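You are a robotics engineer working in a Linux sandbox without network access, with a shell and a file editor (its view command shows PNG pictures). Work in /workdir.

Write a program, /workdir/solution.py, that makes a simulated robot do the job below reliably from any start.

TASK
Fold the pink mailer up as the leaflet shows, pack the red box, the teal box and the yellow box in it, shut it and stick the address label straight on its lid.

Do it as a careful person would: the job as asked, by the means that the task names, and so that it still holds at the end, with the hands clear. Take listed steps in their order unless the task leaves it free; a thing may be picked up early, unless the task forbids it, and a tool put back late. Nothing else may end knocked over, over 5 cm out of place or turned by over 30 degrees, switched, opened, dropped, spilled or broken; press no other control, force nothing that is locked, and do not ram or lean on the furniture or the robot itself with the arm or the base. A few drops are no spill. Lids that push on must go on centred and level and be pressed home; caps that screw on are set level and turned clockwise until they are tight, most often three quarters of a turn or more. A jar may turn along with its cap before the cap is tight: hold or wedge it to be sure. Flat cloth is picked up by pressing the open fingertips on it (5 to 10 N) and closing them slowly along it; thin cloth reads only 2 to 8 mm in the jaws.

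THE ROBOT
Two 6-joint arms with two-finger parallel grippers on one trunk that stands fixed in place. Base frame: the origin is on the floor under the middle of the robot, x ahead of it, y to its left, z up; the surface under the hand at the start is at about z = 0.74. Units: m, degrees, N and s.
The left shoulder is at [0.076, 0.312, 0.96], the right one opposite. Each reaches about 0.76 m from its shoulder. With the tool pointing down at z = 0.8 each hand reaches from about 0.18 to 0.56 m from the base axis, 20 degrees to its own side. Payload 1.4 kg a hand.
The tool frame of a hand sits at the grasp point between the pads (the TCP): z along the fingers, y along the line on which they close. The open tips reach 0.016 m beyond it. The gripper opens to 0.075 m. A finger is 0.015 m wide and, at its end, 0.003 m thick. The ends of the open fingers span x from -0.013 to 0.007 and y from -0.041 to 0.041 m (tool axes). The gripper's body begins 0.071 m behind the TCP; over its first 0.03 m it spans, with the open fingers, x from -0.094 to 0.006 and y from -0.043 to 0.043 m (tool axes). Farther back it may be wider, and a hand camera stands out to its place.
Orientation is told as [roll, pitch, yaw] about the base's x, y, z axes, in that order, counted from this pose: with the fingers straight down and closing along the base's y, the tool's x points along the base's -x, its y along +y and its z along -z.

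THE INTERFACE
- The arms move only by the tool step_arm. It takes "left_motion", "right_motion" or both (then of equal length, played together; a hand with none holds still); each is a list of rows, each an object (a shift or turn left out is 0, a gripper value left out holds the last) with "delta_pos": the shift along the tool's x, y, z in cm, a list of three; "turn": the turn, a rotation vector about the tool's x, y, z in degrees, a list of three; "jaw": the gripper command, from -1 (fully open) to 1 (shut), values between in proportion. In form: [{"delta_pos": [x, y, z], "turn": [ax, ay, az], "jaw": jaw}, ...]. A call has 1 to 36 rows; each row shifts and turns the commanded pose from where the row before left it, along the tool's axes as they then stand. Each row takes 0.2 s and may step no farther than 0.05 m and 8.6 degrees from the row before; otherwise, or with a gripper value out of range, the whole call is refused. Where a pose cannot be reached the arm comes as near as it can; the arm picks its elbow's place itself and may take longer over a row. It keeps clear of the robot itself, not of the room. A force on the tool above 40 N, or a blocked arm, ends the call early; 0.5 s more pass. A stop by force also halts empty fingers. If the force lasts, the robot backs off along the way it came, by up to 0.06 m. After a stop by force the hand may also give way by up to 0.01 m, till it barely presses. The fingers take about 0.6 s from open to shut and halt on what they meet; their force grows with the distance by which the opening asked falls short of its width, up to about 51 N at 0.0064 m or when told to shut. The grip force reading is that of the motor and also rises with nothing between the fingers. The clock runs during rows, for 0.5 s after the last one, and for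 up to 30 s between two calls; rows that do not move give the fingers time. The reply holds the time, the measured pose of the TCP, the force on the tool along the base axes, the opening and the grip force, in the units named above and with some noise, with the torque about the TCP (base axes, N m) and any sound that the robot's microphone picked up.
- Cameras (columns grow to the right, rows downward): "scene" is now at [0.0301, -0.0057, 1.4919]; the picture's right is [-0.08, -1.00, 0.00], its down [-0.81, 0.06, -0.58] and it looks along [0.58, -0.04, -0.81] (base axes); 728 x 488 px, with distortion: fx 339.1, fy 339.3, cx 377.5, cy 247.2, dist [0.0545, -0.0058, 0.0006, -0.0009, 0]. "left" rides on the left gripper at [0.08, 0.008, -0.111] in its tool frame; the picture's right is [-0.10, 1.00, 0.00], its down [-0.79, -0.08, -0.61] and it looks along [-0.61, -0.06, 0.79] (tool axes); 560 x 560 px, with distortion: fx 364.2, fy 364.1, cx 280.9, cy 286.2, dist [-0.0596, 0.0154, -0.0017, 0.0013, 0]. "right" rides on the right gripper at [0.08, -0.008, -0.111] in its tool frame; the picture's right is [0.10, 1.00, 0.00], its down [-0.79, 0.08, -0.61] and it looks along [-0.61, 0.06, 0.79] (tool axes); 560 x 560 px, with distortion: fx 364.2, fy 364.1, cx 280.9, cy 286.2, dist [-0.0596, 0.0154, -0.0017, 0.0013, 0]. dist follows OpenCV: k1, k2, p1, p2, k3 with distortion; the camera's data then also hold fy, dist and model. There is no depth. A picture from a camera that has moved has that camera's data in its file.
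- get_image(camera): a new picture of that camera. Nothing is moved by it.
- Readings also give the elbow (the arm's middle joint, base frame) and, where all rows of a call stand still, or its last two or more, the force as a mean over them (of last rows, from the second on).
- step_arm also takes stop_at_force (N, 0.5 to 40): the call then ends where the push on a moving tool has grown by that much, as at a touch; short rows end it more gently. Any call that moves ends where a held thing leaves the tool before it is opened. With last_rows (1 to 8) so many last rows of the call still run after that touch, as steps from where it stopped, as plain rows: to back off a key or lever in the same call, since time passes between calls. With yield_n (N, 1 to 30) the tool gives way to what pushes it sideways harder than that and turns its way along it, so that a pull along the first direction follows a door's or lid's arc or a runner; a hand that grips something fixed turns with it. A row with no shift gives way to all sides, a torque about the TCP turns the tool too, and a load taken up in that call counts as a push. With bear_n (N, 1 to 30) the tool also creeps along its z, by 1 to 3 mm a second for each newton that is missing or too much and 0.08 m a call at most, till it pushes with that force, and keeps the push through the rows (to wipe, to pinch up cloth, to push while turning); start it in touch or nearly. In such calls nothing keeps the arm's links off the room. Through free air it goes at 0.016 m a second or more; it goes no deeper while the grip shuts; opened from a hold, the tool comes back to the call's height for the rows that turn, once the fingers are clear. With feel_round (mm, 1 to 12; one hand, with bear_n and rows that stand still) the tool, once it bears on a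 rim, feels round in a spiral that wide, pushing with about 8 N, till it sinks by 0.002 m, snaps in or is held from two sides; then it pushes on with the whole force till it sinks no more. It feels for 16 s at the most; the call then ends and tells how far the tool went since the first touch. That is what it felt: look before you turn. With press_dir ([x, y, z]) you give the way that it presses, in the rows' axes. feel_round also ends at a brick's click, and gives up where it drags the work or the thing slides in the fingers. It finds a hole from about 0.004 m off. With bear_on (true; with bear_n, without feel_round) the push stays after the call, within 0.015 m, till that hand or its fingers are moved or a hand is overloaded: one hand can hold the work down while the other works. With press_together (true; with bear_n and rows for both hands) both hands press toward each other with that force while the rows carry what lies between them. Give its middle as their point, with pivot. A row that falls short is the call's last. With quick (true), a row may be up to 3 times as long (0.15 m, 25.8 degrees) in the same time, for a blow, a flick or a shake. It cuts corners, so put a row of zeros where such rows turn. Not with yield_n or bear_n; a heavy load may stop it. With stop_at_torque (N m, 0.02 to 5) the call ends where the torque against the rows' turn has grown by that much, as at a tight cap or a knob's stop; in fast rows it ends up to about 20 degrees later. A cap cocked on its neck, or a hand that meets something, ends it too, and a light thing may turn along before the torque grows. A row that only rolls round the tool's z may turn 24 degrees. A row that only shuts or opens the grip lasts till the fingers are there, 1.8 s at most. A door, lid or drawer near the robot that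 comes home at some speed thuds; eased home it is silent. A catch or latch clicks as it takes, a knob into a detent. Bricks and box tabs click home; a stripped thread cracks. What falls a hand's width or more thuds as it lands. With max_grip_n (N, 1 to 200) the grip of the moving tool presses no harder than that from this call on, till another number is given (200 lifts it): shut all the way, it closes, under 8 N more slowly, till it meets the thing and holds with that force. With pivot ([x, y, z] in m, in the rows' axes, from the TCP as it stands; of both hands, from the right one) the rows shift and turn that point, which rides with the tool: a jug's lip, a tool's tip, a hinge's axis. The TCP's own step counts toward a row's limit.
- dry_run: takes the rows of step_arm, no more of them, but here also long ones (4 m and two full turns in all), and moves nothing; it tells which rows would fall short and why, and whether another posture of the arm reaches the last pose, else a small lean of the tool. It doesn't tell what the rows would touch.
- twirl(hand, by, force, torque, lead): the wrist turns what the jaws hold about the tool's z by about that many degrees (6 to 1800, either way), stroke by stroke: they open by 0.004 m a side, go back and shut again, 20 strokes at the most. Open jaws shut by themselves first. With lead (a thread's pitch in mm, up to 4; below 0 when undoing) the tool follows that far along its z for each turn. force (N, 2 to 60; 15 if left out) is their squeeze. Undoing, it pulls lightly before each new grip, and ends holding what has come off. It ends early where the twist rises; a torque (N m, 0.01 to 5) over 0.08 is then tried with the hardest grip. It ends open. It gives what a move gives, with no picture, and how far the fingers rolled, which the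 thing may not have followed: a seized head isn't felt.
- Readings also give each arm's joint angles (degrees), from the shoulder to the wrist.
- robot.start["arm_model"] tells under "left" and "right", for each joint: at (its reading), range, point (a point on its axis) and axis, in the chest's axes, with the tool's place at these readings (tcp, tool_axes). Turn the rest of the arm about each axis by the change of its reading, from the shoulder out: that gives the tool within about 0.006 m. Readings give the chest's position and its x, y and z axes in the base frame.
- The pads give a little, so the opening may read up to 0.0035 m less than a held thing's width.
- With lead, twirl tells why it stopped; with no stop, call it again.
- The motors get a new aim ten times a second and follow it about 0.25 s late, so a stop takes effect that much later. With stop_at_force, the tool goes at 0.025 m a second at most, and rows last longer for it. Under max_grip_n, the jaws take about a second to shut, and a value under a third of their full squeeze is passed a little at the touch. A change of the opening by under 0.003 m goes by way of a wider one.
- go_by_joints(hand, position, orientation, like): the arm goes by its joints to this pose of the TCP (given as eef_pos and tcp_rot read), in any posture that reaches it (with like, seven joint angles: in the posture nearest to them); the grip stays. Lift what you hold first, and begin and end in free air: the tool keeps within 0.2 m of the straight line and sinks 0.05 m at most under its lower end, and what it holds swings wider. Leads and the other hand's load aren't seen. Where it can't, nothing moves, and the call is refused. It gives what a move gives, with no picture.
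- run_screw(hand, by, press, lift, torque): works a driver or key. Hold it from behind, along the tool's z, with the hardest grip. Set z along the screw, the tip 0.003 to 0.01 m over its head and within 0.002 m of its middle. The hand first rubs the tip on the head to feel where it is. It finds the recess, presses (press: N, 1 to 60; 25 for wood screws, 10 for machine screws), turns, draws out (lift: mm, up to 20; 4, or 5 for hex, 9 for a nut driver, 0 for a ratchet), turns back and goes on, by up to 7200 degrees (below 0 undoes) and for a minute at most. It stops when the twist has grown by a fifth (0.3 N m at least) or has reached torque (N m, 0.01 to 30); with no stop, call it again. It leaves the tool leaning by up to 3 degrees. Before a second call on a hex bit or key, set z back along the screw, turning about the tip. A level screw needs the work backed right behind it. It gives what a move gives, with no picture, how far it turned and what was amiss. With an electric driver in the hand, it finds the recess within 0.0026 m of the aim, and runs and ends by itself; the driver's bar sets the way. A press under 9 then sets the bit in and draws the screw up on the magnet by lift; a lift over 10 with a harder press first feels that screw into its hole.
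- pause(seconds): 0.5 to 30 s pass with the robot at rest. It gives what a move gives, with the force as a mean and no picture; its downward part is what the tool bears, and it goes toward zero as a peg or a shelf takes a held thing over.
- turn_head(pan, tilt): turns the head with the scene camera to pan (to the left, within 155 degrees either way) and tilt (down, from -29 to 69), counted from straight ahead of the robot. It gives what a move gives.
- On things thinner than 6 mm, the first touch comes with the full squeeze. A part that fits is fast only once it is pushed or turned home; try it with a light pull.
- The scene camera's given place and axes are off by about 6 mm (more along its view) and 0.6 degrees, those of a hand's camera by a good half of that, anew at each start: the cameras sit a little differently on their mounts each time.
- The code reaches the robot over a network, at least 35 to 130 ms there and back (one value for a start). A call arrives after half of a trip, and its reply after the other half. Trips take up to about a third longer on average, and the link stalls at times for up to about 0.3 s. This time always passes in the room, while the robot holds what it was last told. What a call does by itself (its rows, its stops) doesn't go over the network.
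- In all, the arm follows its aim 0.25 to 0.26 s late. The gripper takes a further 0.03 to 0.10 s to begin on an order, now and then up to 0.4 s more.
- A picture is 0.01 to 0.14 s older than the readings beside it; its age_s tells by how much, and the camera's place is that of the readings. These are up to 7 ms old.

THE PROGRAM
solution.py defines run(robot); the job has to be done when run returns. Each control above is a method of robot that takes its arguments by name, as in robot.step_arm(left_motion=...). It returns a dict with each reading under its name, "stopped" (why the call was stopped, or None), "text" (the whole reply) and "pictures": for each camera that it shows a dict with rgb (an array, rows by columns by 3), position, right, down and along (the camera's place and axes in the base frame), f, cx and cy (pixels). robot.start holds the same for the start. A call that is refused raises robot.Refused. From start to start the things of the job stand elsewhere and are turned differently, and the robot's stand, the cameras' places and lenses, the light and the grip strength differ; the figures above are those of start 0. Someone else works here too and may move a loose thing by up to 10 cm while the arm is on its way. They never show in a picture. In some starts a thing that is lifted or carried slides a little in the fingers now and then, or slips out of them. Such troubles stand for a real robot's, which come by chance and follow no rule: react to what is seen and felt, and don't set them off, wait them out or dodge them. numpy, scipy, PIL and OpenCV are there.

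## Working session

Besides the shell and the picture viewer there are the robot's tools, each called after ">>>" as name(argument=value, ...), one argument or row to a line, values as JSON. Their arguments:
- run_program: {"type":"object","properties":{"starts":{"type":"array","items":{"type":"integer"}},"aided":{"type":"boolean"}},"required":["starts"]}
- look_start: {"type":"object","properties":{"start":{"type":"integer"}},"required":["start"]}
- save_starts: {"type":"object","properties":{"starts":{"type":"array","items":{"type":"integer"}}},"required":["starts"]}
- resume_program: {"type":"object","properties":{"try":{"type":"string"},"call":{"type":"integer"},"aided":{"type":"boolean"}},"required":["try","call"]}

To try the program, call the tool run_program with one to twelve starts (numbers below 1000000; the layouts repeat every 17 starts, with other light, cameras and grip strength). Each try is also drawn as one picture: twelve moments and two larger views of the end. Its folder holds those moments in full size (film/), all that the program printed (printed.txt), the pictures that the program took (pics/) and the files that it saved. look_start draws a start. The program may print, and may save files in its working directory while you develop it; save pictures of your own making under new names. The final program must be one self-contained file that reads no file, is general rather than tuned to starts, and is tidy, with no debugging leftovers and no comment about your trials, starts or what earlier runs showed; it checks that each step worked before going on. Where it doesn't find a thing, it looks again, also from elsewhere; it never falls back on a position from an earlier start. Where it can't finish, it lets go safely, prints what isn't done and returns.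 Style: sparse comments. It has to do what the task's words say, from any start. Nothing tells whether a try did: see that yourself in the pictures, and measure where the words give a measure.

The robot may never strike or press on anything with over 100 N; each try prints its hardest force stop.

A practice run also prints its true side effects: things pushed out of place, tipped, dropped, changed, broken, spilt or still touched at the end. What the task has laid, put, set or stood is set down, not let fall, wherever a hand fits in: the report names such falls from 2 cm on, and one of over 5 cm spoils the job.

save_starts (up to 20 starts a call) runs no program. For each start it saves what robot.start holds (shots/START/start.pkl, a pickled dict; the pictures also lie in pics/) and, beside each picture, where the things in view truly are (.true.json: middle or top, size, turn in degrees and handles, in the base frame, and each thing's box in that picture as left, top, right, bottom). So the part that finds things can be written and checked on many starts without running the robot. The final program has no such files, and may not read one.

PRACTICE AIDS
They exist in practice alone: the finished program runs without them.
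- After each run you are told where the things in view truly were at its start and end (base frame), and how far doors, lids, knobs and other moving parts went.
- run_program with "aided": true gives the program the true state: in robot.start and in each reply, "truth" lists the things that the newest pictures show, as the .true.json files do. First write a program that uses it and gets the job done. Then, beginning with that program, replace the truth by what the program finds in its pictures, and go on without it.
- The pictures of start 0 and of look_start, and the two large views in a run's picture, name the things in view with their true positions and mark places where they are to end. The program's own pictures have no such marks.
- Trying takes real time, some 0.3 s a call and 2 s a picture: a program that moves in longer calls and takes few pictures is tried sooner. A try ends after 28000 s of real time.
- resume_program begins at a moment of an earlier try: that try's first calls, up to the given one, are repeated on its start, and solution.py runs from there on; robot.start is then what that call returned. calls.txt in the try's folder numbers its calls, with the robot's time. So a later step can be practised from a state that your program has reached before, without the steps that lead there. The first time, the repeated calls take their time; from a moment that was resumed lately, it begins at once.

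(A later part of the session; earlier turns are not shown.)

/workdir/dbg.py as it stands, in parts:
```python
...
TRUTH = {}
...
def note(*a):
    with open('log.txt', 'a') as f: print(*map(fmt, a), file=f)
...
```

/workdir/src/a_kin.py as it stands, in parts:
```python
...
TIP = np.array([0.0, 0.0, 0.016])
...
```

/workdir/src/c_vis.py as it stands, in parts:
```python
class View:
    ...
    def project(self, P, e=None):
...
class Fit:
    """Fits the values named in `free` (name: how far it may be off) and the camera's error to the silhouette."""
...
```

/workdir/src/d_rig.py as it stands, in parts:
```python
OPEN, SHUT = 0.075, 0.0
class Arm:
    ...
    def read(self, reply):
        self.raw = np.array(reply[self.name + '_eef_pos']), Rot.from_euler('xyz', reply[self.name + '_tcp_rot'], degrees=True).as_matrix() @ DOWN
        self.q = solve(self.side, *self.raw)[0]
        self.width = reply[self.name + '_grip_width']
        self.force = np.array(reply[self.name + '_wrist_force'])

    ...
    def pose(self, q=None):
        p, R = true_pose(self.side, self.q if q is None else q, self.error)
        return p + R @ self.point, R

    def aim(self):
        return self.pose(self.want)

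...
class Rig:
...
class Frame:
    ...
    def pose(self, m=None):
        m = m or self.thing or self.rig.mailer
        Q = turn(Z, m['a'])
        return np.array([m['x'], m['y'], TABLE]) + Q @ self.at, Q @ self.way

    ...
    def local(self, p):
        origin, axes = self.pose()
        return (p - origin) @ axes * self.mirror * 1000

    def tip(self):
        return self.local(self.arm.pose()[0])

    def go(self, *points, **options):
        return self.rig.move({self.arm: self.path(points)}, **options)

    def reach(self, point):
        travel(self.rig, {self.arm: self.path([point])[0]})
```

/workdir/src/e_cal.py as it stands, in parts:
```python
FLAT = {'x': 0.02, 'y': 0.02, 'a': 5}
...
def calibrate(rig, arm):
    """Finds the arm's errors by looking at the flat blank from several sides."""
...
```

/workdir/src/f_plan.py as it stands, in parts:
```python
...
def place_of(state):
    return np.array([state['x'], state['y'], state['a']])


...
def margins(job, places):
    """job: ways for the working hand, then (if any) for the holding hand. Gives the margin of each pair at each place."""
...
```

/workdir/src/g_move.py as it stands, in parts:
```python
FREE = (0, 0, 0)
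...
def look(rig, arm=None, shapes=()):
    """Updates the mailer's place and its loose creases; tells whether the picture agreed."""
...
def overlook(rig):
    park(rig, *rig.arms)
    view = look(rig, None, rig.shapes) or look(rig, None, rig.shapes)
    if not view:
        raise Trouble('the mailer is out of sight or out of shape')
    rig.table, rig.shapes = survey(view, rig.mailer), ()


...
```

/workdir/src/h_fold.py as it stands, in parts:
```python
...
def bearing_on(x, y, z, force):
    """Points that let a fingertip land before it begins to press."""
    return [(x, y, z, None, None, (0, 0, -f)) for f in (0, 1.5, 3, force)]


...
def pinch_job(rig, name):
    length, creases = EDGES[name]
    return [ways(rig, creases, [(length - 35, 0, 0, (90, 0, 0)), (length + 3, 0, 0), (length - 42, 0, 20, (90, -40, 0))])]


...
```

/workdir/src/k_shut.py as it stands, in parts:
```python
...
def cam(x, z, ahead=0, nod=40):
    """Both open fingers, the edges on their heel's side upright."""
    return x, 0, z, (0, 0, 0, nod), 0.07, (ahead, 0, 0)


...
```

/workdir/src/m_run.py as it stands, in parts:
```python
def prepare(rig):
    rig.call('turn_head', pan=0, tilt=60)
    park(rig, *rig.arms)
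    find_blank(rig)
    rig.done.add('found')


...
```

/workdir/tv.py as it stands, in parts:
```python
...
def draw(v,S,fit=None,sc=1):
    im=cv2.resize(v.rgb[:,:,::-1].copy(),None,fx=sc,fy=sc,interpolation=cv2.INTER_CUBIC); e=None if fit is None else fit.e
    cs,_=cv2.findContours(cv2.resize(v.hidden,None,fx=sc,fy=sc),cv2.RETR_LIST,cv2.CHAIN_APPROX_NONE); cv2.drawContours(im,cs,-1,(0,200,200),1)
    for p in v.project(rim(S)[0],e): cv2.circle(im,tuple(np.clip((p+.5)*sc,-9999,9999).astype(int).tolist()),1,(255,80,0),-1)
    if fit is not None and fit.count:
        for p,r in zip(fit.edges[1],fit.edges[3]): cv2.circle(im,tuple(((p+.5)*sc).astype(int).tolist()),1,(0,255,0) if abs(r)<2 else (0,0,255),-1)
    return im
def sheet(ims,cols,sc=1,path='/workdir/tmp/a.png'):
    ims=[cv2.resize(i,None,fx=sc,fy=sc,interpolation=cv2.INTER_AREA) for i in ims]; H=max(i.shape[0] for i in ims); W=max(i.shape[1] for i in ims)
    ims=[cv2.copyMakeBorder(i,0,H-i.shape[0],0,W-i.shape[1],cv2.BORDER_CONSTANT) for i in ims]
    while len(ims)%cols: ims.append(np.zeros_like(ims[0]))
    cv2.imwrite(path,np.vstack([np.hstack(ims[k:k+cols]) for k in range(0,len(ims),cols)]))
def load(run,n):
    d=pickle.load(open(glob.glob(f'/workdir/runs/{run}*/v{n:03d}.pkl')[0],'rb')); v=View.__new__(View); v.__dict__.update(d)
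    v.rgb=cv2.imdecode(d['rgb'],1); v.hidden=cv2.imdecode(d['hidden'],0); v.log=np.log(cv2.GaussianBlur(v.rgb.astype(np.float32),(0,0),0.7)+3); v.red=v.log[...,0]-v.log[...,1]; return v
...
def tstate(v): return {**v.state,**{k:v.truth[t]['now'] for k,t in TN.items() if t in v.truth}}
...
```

View /workdir/tmp/a.png

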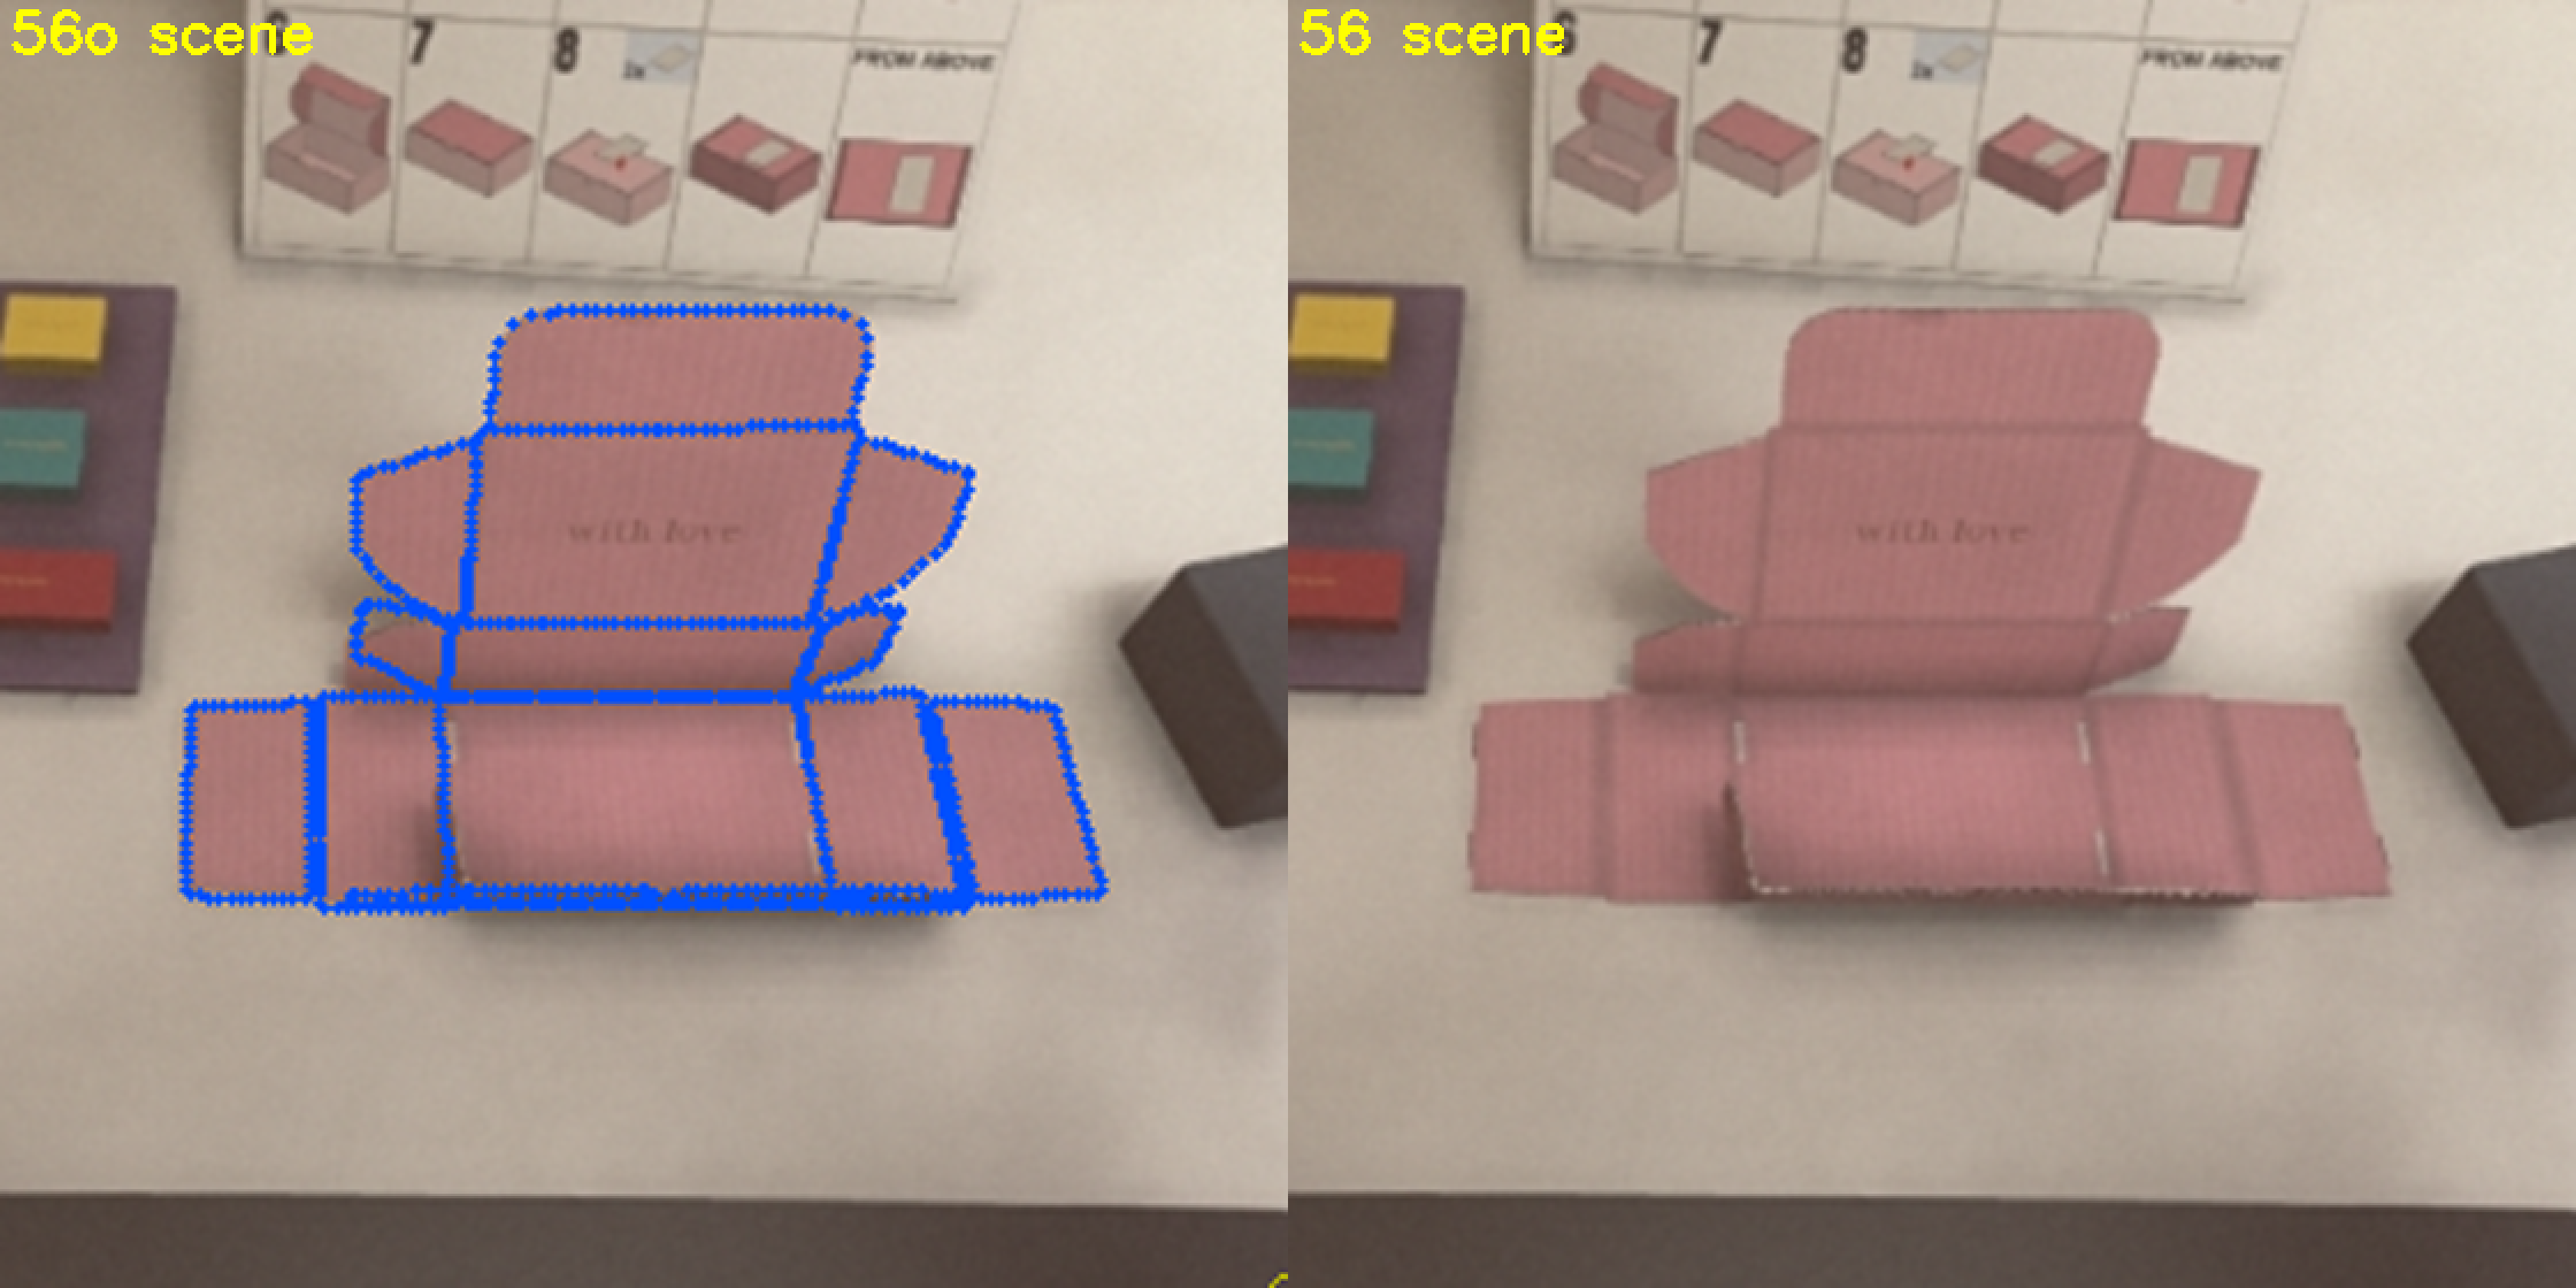

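```bash
cd /workdir && cat tv.py; cat > herr.py <<'E'
exec(open('/workdir/tv.py').read())
import glob
for s in sys.argv[2:]:
    run=f'{sys.argv[1]}_start{s}'; out=[]
    for f in sorted(glob.glob(f'runs/{run}/v*.pkl'))[24:72]:
        n=int(f[-7:-4]); v=load(run,n)
        if v.cam=='scene': continue
        st=tstate(v)
        if v.truth['pink mailer']['tilt']>2.5: continue
        fit=Fit(v,st,{},(0.008,1.0))
        if fit.share>0.8 and fit.count>50:
            sd=np.sqrt(np.diag(np.linalg.inv(fit.info+np.diag(1/fit.scale**2))))[:3]*1000
            lean=np.degrees(np.arccos(-v.hands[v.cam=='right'][0][1][2,2]))
            out.append(f"{n}{v.cam[0]}/{lean:.0f}:{fit.e[0]*1000:.0f},{fit.e[1]*1000:.0f},{fit.e[2]*1000:.0f}"+('?' if sd.max()>2.5 else ''))
        else: out.append(f'{n}{v.cam[0]}:x')
    print(s,' '.join(out))
E
timeout 550 python3 herr.py 089 0 2 6 7 13 15
```

```text
import pickle,glob,sys,os,json,time
for f in sorted(glob.glob('/workdir/src/*.py')):
    exec(compile(open(f).read(),f,'exec'))
np.set_printoptions(precision=4,suppress=True,linewidth=200)
def draw(v,S,fit=None,sc=1):
    im=cv2.resize(v.rgb[:,:,::-1].copy(),None,fx=sc,fy=sc,interpolation=cv2.INTER_CUBIC); e=None if fit is None else fit.e
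    cs,_=cv2.findContours(cv2.resize(v.hidden,None,fx=sc,fy=sc),cv2.RETR_LIST,cv2.CHAIN_APPROX_NONE); cv2.drawContours(im,cs,-1,(0,200,200),1)
    for p in v.project(rim(S)[0],e): cv2.circle(im,tuple(np.clip((p+.5)*sc,-9999,9999).astype(int).tolist()),1,(255,80,0),-1)
    if fit is not None and fit.count:
        for p,r in zip(fit.edges[1],fit.edges[3]): cv2.circle(im,tuple(((p+.5)*sc).astype(int).tolist()),1,(0,255,0) if abs(r)<2 else (0,0,255),-1)
    return im
def sheet(ims,cols,sc=1,path='/workdir/tmp/a.png'):
    ims=[cv2.resize(i,None,fx=sc,fy=sc,interpolation=cv2.INTER_AREA) for i in ims]; H=max(i.shape[0] for i in ims); W=max(i.shape[1] for i in ims)
    ims=[cv2.copyMakeBorder(i,0,H-i.shape[0],0,W-i.shape[1],cv2.BORDER_CONSTANT) for i in ims]
    while len(ims)%cols: ims.append(np.zeros_like(ims[0]))
    cv2.imwrite(path,np.vstack([np.hstack(ims[k:k+cols]) for k in range(0,len(ims),cols)]))
def load(run,n):
    d=pickle.load(open(glob.glob(f'/workdir/runs/{run}*/v{n:03d}.pkl')[0],'rb')); v=View.__new__(View); v.__dict__.update(d)
    v.rgb=cv2.imdecode(d['rgb'],1); v.hidden=cv2.imdecode(d['hidden'],0); v.log=np.log(cv2.GaussianBlur(v.rgb.astype(np.float32),(0,0),0.7)+3); v.red=v.log[...,0]-v.log[...,1]; return v
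TN={'front':'front wall','back':'back wall','lid':'lid','flap':'tuck flap'}
for n,w in (('L','left '),('R','right ')): TN.update({n+'front ear':w+'front ear',n+'back ear':w+'back ear',n+'outer':w+'outer wall',n+'top':w+'wall top',n+'inner':w+'inner wall',n+'wing':w+'lid wing'})
def tstate(v): return {**v.state,**{k:v.truth[t]['now'] for k,t in TN.items() if t in v.truth}}
def shot(s):
    st=pickle.load(open(f'/workdir/shots/{s}/start.pkl','rb')); v=View(st['pictures']['scene']); arms=Arm('left',st),Arm('right',st); v.hide(arms[0].parts()+arms[1].parts())
    T={t['name']:t for t in (lambda j: j if isinstance(j,list) else j.get('things',j))(json.load(open(glob.glob(f'/workdir/shots/{s}/pics/*scene.true.json')[0])))}
    return v,T
0 27r/2:0,0,-1? 30r/2:0,1,-0 32l:x 34l/1:1,1,2 36r/1:-2,1,1 38l/1:-1,0,-1 40r/1:-1,1,1 42r:x 45r/10:-4,-1,2 47r/20:1,0,3 48l/40:-6,0,-3 50l/1:2,1,2 52l/20:1,0,5 53r/40:-0,1,-2 55l/1:3,1,2 57l/20:3,3,4 58r/27:7,-0,1 60l/20:4,4,4 61r/27:3,-3,-1 64r/1:-0,-2,4 66l/21:3,4,4 67r/27:-1,1,-0 70l/20:3,4,3 71r/27:2,-2,-2
2 28l/2:2,0,-0? 31l/2:2,1,0 33l/2:2,1,-1 35l/1:0,-0,1? 37l:x 39l/1:4,-0,3? 41r/1:-1,1,3 43l/1:2,2,2? 45r/1:-1,0,2 47l/1:3,2,3 49r/24:-1,3,0 52l/11:1,2,1 54l/1:-1,2,2 56r/20:-2,2,2 57l/41:1,-1,0 59l/1:-2,-0,0 61l/21:-0,1,3 62r/40:-0,-2,-1 64l/1:-0,0,2 66l/20:-0,0,3 67r/27:2,7,2 69l/20:1,2,4 71l/15:-1,-2,4
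6 28r/2:-1,-1,0 31r/2:-1,-2,0 33r/2:-0,-1,0 36r/2:-0,-2,-0 38r/2:1,-1,-0 40l:x 42r/1:-1,-0,2 44r/2:-5,1,-2 46r/1:-5,1,-2 48r/25:-6,0,-3 51r/1:-4,-0,0 53r/20:-1,0,1 54l/39:4,-5,8 57r/1:-1,-2,4 59r/20:-1,0,1 60l/40:2,-3,6 62r/1:-2,2,2 64r/20:-1,0,1 65l/39:4,-4,11 68r/1:-1,-2,4 70r/5:-1,1,2 71l/40:2,-4,7
7 27r/2:-1,-1,0 29r/2:-1,-2,0 32r/2:-1,-2,-0 34r/3:-1,-2,-1 36r/3:-1,-1,-1 38l:x 40r/0:-1,1,2 42r/3:-4,1,-1 44r/1:-4,1,-1 46r/2:-4,1,-1 48r/25:-6,-3,1? 51r/1:-3,-1,1 53r/21:-1,-0,2 54l/40:1,2,-0 56r/0:-1,-1,5 58l/20:1,3,3 59r/41:-0,-4,-1 61r/0:-1,-0,2 63l/20:1,2,2 64r/28:3,1,2
13 27r/1:-1,2,-0 29r/1:-2,2,-0 31r/18:0,2,-1? 33r/14:1,-3,-1 35r/15:-1,-2,2 37r/2:-3,3,-1 39r/1:-4,2,-0 41r/25:-2,2,-2? 44r/1:-3,1,-1 46r/21:-2,0,1 47l/40:-4,1,-0 49r/1:-2,-0,4 51l/20:-1,3,3 52r/41:3,-2,-2 54r/1:-2,1,2 56l/20:1,2,2 57r/27:1,7,4 59r/9:-3,1,-0 61r/1:-2,-0,2 63r/20:-0,-3,2 64l/28:-11,8,-15 67r/10:-1,-2,2 69r/20:-0,-3,3 70l:x 72r/21:-0,-3,3
15 27r/2:0,1,1 29r/2:1,1,1 32r/18:4,-0,1? 34r/1:-1,-1,3 36r/2:-3,-2,-1 38r/1:-3,-2,-2 40r:x 43l:x 45r/1:-4,-1,-1 47r/25:-4,2,-5 53r:x
```

```bash
cd /workdir && cat > fv.py <<'E'
exec(open('/workdir/tv.py').read())
# fv.py cols scale run:n ... : fit with true angles, draw inliers
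ims=[]
for a in sys.argv[3:]:
    run,n=a.split(':'); v=load(run,int(n)); st=tstate(v); m=v.truth['pink mailer']
    fit=Fit(v,st,FLAT,(0.001,0.2) if v.cam!='scene' else (0.0005,0.05),(24,16,10,6,4,4)); im=draw(v,fit.state,fit,2)
    if v.cam=='scene':
        c=v.project(np.array([fit.state['x'],fit.state['y'],0.8])).astype(int); x=int(np.clip(c[0]-140,0,448)); y=int(np.clip(c[1]-160,0,208)); im=im[2*y:2*y+560,2*x:2*x+560]
    else: im=cv2.resize(im,(560,560),interpolation=cv2.INTER_AREA)
    cv2.putText(im,f'{a} {fit.count} {fit.share:.2f}',(4,22),0,0.6,(0,255,255),2); ims.append(im)
sheet(ims,int(sys.argv[1]),float(sys.argv[2]))
E
python3 fv.py 3 0.9 089_start8:38 089_start8:56 089_start15:49 089_start15:40 089_start13:64 089_start0:32
```

```text
(no output)
```

View /workdir/tmp/a.png

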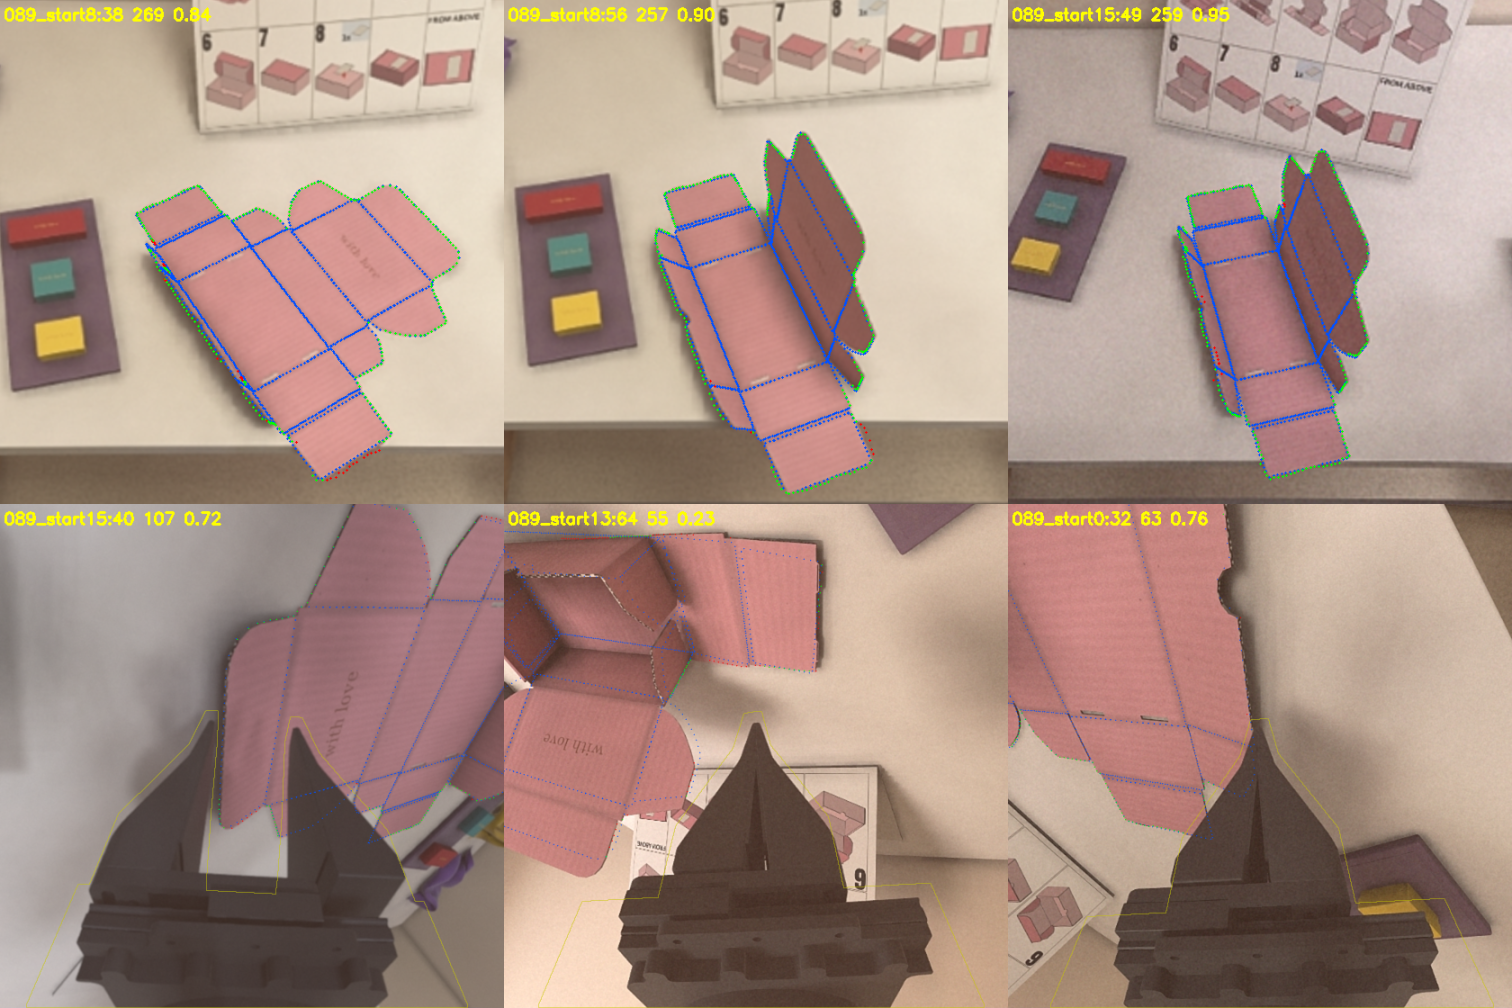

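```bash
cd /workdir && cat mk; cat > body.py <<'E'
def run(robot):
    rig = Rig(robot)
    prepare(rig)
    rnd = np.random.RandomState(int(abs(rig.mailer['x'] * 1e6)))
    job = pinch_job(rig, 'front')
    sc = margins(job, place_of(rig.mailer)[None])[0][:, 0]
    way = job[0][int(np.argmax(sc))]
    note('margin', sc.max(), way.arm.name)
    calibrate(rig, way.arm); overlook(rig)
    m, arm, length = way.frame, way.arm, 61.5
    fw = lambda: round(TRUTH['front wall']['now'], 1) if TRUTH['front wall']['fresh'] else -9
    m.reach((27, 0, 40, (90, 1.5, 0), OPEN))
    for trial in range(14):
        last = trial == 13
        f = dict(P=rnd.choice([19, 29]), lean=rnd.choice([0.5, 3.5]), nod=rnd.choice([-10, 0, 0, 10]), gap=rnd.choice([3, 7]), sq=rnd.choice([16, 30]),
                 grip=rnd.choice([6, 13, 22]), P2=rnd.choice([16, 27]), spin=rnd.choice([15, 42]))
        if last: f = dict(P=27, lean=2.5, nod=0, gap=5, sq=24, grip=13, P2=25, spin=42)
        rest = fw()
        try:
            x = length - 37.5 + f['gap']
            hand = (90, f['lean'], 0, f['nod'])
            m.go((x, 0, 40, hand, OPEN), free=True, max_grip_n=200)
            look(rig, arm)
            m.go((x, 0, 20), (x, 0, 9), speed=0.05, free=True)
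            m.go(*bearing_on(x, 0, -1, f['P']), speed=0.04)
            M0 = np.array(TRUTH['pink mailer']['centre']); t0 = m.tip()
            m.go((x, 0, -1, None, length / 1000 - 0.012), wait=3, max_grip_n=int(f['sq']))
            w = [arm.width * 1000]; t1 = m.tip(); a = [fw()]
            moved = (np.array(TRUTH['pink mailer']['centre']) - M0) @ m.pose()[1][:, 0] * 1000
            inner = TIP + Y * m.flip * arm.width / 2
            x = t1[0] - arm.width * 500
            m.go((x, 0, 0, (90, -40 if last else -9, 0, f['nod']), None, (0, 0, -int(f['P2']))), spin=f['spin'], max_grip_n=int(f['grip']), point=inner)
            w.append(arm.width * 1000); a.append(fw())
            for k in range(0 if last else 3):
                if a[-1] < 4 + rest: break
                m.go((x, 0, 0), wait=3, point=inner)
                w.append(arm.width * 1000); a.append(fw())
            print('T', trial, *[f'{k}={v}' for k, v in f.items()], f'rest={rest} moved={moved:.1f} outer={t1[0] + w[0] / 2 - t0[0] - 37.5:.1f} z={t1[2]:.1f}', 'w', *np.round(w, 1), 'a', *a, file=open('exp.txt', 'a'))
            x, _, z = m.local(arm.aim()[0] + arm.aim()[1] @ (TIP - arm.point))
            m.go((x, 0, z, None, arm.width, FREE), (x + 4, 0, z + 12, None, OPEN), (x + 4, 0, 40))
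        except Stop as e:
            print('S', trial, f, e, file=open('exp.txt', 'a'))
            m.go((27, 0, 40, None, OPEN, FREE), free=True)
E
./mk | tail -3
```

```text
#!/bin/sh
cd /workdir; cat src/*.py dbg.py body.py > solution.py
if [ -n "$1" ]; then python3 - "$1" <<'P'
import glob,pickle,sys
d=glob.glob(f'runs/{sys.argv[1]}*/state.pkl')[0]; raw=open(d,'rb').read(); open('solution.py','a').write(f'STATE={raw!r}\n')
calls=[l.split() for l in open(d.replace('state.pkl','calls.txt'))]
print(d.split('/')[1], {pickle.loads(v)[0]: max([int(c[0]) for c in calls if float(c[1])<t+0.05 and c[3]!='get_image'] or [0]) for t,v in pickle.loads(raw).items()})
P
fi; python3 lint.py; date +%T
unused ['ConvexHull', 'LABEL', 'inner_finger', 'on_lid', 'restore', 'sys', 'work']
twice {'Rig'}
08:30:05
```

>>> run_program(
  starts=[0,1,4,5,6,7,8,10,13,15],
  aided=true,
)

```text
start 0: the program ran to its end; ended at 214 s after 137 calls; force stops 3, the hardest at 40 N; side effects: none; picture: runs/090_start0/film.png
truly, at the start (base frame, m): pink mailer middle [0.481, -0.059, 0.741], turned -115.0 degrees; red box middle [0.594, 0.277, 0.759], turned -89.0 degrees; pink mailer inside top [0.485, -0.061, 0.742], turned -115.0 degrees; teal box middle [0.509, 0.276, 0.76], turned -89.0 degrees; yellow box middle [0.424, 0.275, 0.759], turned -89.0 degrees; address label middle [0.445, -0.393, 0.815], turned -78.0 degrees; pink mailer right front ear middle [0.356, -0.125, 0.741], turned to -0.0 degrees (shut 90.0, open 0.0); pink mailer front wall middle [0.403, -0.022, 0.741], turned to 0.0 degrees (shut 90.0, open 0.0); pink mailer right outer wall middle [0.429, -0.169, 0.741], turned to -0.0 degrees (shut 90.0, open 0.0); pink mailer right wall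 top middle [0.415, -0.2, 0.741], turned to 0.0 degrees (shut 90.0, open 0.0); pink mailer right inner wall middle [0.401, -0.229, 0.741], turned to 0.0 degrees (shut 90.0, open 0.0); pink mailer right back ear middle [0.51, -0.198, 0.741], turned to 0.0 degrees (shut 90.0, open 0.0); pink mailer left front ear middle [0.452, 0.08, 0.741], turned to -0.0 degrees (shut 90.0, open 0.0); pink mailer back wall middle [0.56, -0.096, 0.741], turned to -0.0 degrees (shut 90.0, open 0.0); pink mailer left outer wall middle [0.533, 0.051, 0.741], turned to -0.0 degrees (shut 90.0, open 0.0); pink mailer left wall top middle [0.548, 0.081, 0.741], turned to 0.0 degrees (shut 90.0, open 0.0)
truly, at the end (base frame, m): pink mailer middle [0.494, -0.076, 0.741], turned -118.0 degrees; red box middle [0.594, 0.277, 0.759], turned -89.0 degrees; pink mailer inside top [0.497, -0.078, 0.742], turned -118.0 degrees; teal box middle [0.509, 0.276, 0.76], turned -89.0 degrees; yellow box middle [0.424, 0.275, 0.759], turned -89.0 degrees; address label middle [0.445, -0.393, 0.815], turned -78.0 degrees; pink mailer front wall middle [0.418, -0.036, 0.746], turned to 9.7 degrees (shut 90.0, open 0.0); pink mailer right front ear middle [0.366, -0.137, 0.746], turned to 0.8 degrees (shut 90.0, open 0.0); pink mailer right outer wall middle [0.437, -0.184, 0.741], turned to 0.1 degrees (shut 90.0, open 0.0); pink mailer right wall top middle [0.422, -0.214, 0.741], turned to 0.1 degrees (shut 90.0, open 0.0); pink mailer left front ear middle [0.471, 0.063, 0.746], turned to 0.5 degrees (shut 90.0, open 0.0); pink mailer back wall middle [0.571, -0.117, 0.741], turned to -0.2 degrees (shut 90.0, open 0.0); pink mailer right inner wall middle [0.407, -0.243, 0.741], turned to 0.1 degrees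 (shut 90.0, open 0.0); pink mailer right back ear middle [0.517, -0.216, 0.741], turned to 0.3 degrees (shut 90.0, open 0.0); pink mailer left outer wall middle [0.551, 0.032, 0.741], turned to 0.2 degrees (shut 90.0, open 0.0); pink mailer left wall top middle [0.566, 0.061, 0.741], turned to -0.2 degrees (shut 90.0, open 0.0)
truly, parts that move: pink mailer right front ear turns from 90 (shut) to 0 (open) degrees: -0 at the start, -0 to 0.8 on the way, 0.8 at the end; pink mailer front wall turns from 90 (shut) to 0 (open) degrees: 0 at the start, 0 to 10.9 on the way, 9.7 at the end; pink mailer right outer wall turns from 90 (shut) to 0 (open) degrees: -0 at the start, -0 to 0.3 on the way, 0.1 at the end; pink mailer right wall top turns from 90 (shut) to 0 (open) degrees: 0 at the start, 0 to 0.2 on the way, 0.1 at the end; pink mailer right inner wall turns from 90 (shut) to 0 (open) degrees: 0 at the start, 0 to 0.1 on the way, 0.1 at the end; pink mailer right back ear turns from 90 (shut) to 0 (open) degrees: 0 at the start, 0 to 0.3 on the way, 0.3 at the end; pink mailer left front ear turns from 90 (shut) to 0 (open) degrees: -0 at the start, -0 to 0.5 on the way, 0.5 at the end; pink mailer back wall turns from 90 (shut) to 0 (open) degrees: -0 at the start, -0.3 to -0 on the way, -0.2 at the end

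start 1: the program ran to its end; ended at 211 s after 135 calls; force stops 1, the hardest at 40 N; side effects: none; picture: runs/090_start1/film.png
truly, at the start (base frame, m): pink mailer middle [0.379, -0.101, 0.741], turned -126.0 degrees; red box middle [0.489, 0.211, 0.759], turned -87.0 degrees; pink mailer inside top [0.382, -0.103, 0.742], turned -126.0 degrees; teal box middle [0.404, 0.207, 0.76], turned -87.0 degrees; yellow box middle [0.319, 0.203, 0.759], turned -87.0 degrees; address label middle [0.387, -0.503, 0.815], turned -103.0 degrees; pink mailer right outer wall middle [0.306, -0.199, 0.741], turned to -0.0 degrees (shut 90.0, open 0.0); pink mailer right back ear middle [0.38, -0.242, 0.741], turned to 0.0 degrees (shut 90.0, open 0.0); pink mailer right wall top middle [0.286, -0.225, 0.741], turned to 0.0 degrees (shut 90.0, open 0.0); pink mailer back wall middle [0.449, -0.152, 0.741], turned to -0.0 degrees (shut 90.0, open 0.0); pink mailer right inner wall middle [0.267, -0.252, 0.741], turned to 0.0 degrees (shut 90.0, open 0.0); pink mailer right front ear middle [0.243, -0.141, 0.741], turned to -0.0 degrees (shut 90.0, open 0.0); pink mailer front wall middle [0.309, -0.049, 0.741], turned to 0.0 degrees (shut 90.0, open 0.0); purple gift board middle [0.404, 0.207, 0.745], turned -87.0 degrees; pink mailer right lid wing middle [0.456, -0.289, 0.741], turned to 0.0 degrees (shut 90.0, open 0.0); pink mailer left front ear middle [0.377, 0.041, 0.741], turned to -0.0 degrees (shut 90.0, open 0.0)
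truly, at the end (base frame, m): pink mailer middle [0.383, -0.123, 0.741], turned -125.0 degrees; red box middle [0.489, 0.211, 0.759], turned -87.0 degrees; pink mailer inside top [0.386, -0.125, 0.742], turned -125.0 degrees; teal box middle [0.404, 0.207, 0.76], turned -87.0 degrees; yellow box middle [0.319, 0.203, 0.759], turned -87.0 degrees; address label middle [0.387, -0.503, 0.815], turned -103.0 degrees; pink mailer left front ear middle [0.379, 0.018, 0.748], turned to 0.8 degrees (shut 90.0, open 0.0); pink mailer front wall middle [0.312, -0.073, 0.748], turned to 12.4 degrees (shut 90.0, open 0.0); pink mailer left outer wall middle [0.453, -0.023, 0.741], turned to 0.1 degrees (shut 90.0, open 0.0); pink mailer left wall top middle [0.472, 0.004, 0.741], turned to 0.2 degrees (shut 90.0, open 0.0); pink mailer left inner wall middle [0.491, 0.031, 0.741], turned to 0.1 degrees (shut 90.0, open 0.0); pink mailer right front ear middle [0.248, -0.167, 0.747], turned to 0.5 degrees (shut 90.0, open 0.0); pink mailer left back ear middle [0.518, -0.08, 0.741], turned to 0.2 degrees (shut 90.0, open 0.0); pink mailer back wall middle [0.454, -0.173, 0.741], turned to -0.2 degrees (shut 90.0, open 0.0); pink mailer right outer wall middle [0.312, -0.223, 0.741], turned to 0.2 degrees (shut 90.0, open 0.0); pink mailer right wall top middle [0.293, -0.25, 0.741], turned to -0.1 degrees (shut 90.0, open 0.0)
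truly, parts that move: pink mailer right outer wall turns from 90 (shut) to 0 (open) degrees: -0 at the start, -0 to 0.5 on the way, 0.2 at the end; pink mailer right back ear turns from 90 (shut) to 0 (open) degrees: 0 at the start, 0 to 0 on the way, 0 at the end; pink mailer right wall top turns from 90 (shut) to 0 (open) degrees: 0 at the start, -0.2 to 0 on the way, -0.1 at the end; pink mailer back wall turns from 90 (shut) to 0 (open) degrees: -0 at the start, -0.3 to -0 on the way, -0.2 at the end; pink mailer right inner wall turns from 90 (shut) to 0 (open) degrees: 0 at the start, 0 to 0 on the way, 0 at the end; pink mailer right front ear turns from 90 (shut) to 0 (open) degrees: -0 at the start, -0 to 0.5 on the way, 0.5 at the end; pink mailer front wall turns from 90 (shut) to 0 (open) degrees: 0 at the start, 0 to 40.9 on the way, 12.4 at the end; pink mailer right lid wing turns from 90 (shut) to 0 (open) degrees: 0 at the start, 0 to 0 on the way, 0 at the end

start 4: the program ran to its end; ended at 227 s after 141 calls; force stops 1, the hardest at 40 N; side effects: none; picture: runs/090_start4/film.png
truly, at the start (base frame, m): pink mailer middle [0.356, -0.003, 0.741], turned -76.0 degrees; red box middle [0.379, 0.272, 0.76], turned 87.0 degrees; pink mailer inside top [0.36, -0.002, 0.742], turned -76.0 degrees; teal box middle [0.463, 0.267, 0.761], turned 87.0 degrees; yellow box middle [0.548, 0.262, 0.76], turned 87.0 degrees; address label middle [0.398, -0.38, 0.815], turned -82.0 degrees; pink mailer front wall middle [0.272, -0.023, 0.741], turned to -0.0 degrees (shut 90.0, open 0.0); pink mailer right front ear middle [0.301, -0.133, 0.741], turned to -0.0 degrees (shut 90.0, open 0.0); pink mailer right outer wall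 middle [0.386, -0.121, 0.741], turned to 0.0 degrees (shut 90.0, open 0.0); pink mailer right wall top middle [0.394, -0.154, 0.741], turned to -0.0 degrees (shut 90.0, open 0.0); pink mailer left front ear middle [0.246, 0.087, 0.741], turned to -0.0 degrees (shut 90.0, open 0.0); pink mailer right inner wall middle [0.401, -0.185, 0.741], turned to -0.0 degrees (shut 90.0, open 0.0); pink mailer left outer wall middle [0.327, 0.116, 0.741], turned to 0.1 degrees (shut 90.0, open 0.0); pink mailer back wall middle [0.441, 0.018, 0.741], turned to 0.1 degrees (shut 90.0, open 0.0); pink mailer right back ear middle [0.466, -0.092, 0.741], turned to 0.0 degrees (shut 90.0, open 0.0); pink mailer left wall top middle [0.319, 0.148, 0.741], turned to -0.1 degrees (shut 90.0, open 0.0)
truly, at the end (base frame, m): pink mailer middle [0.377, 0.008, 0.741], turned -70.0 degrees; pink mailer inside top [0.381, 0.009, 0.742], turned -70.0 degrees; yellow box middle [0.551, 0.272, 0.76], turned 86.0 degrees; address label middle [0.398, -0.38, 0.815], turned -82.0 degrees; pink mailer front wall middle [0.296, -0.022, 0.741], turned to 0.0 degrees (shut 90.0, open 0.0); pink mailer left front ear middle [0.258, 0.084, 0.741], turned to 0.6 degrees (shut 90.0, open 0.0); pink mailer left outer wall middle [0.335, 0.122, 0.741], turned to 0.1 degrees (shut 90.0, open 0.0); pink mailer left wall top middle [0.324, 0.153, 0.741], turned to -0.1 degrees (shut 90.0, open 0.0); pink mailer right front ear middle [0.336, -0.128, 0.741], turned to 0.5 degrees (shut 90.0, open 0.0); pink mailer left inner wall middle [0.312, 0.184, 0.741], turned to -0.1 degrees (shut 90.0, open 0.0); pink mailer back wall middle [0.459, 0.038, 0.741], turned to 0.1 degrees (shut 90.0, open 0.0); pink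 mailer left back ear middle [0.418, 0.143, 0.741], turned to 0.3 degrees (shut 90.0, open 0.0); pink mailer right outer wall middle [0.419, -0.107, 0.741], turned to 0.4 degrees (shut 90.0, open 0.0); pink mailer right wall top middle [0.43, -0.138, 0.741], turned to -0.1 degrees (shut 90.0, open 0.0); pink mailer right back ear middle [0.496, -0.069, 0.741], turned to 0.5 degrees (shut 90.0, open 0.0); pink mailer right inner wall middle [0.442, -0.169, 0.741], turned to -0.1 degrees (shut 90.0, open 0.0)
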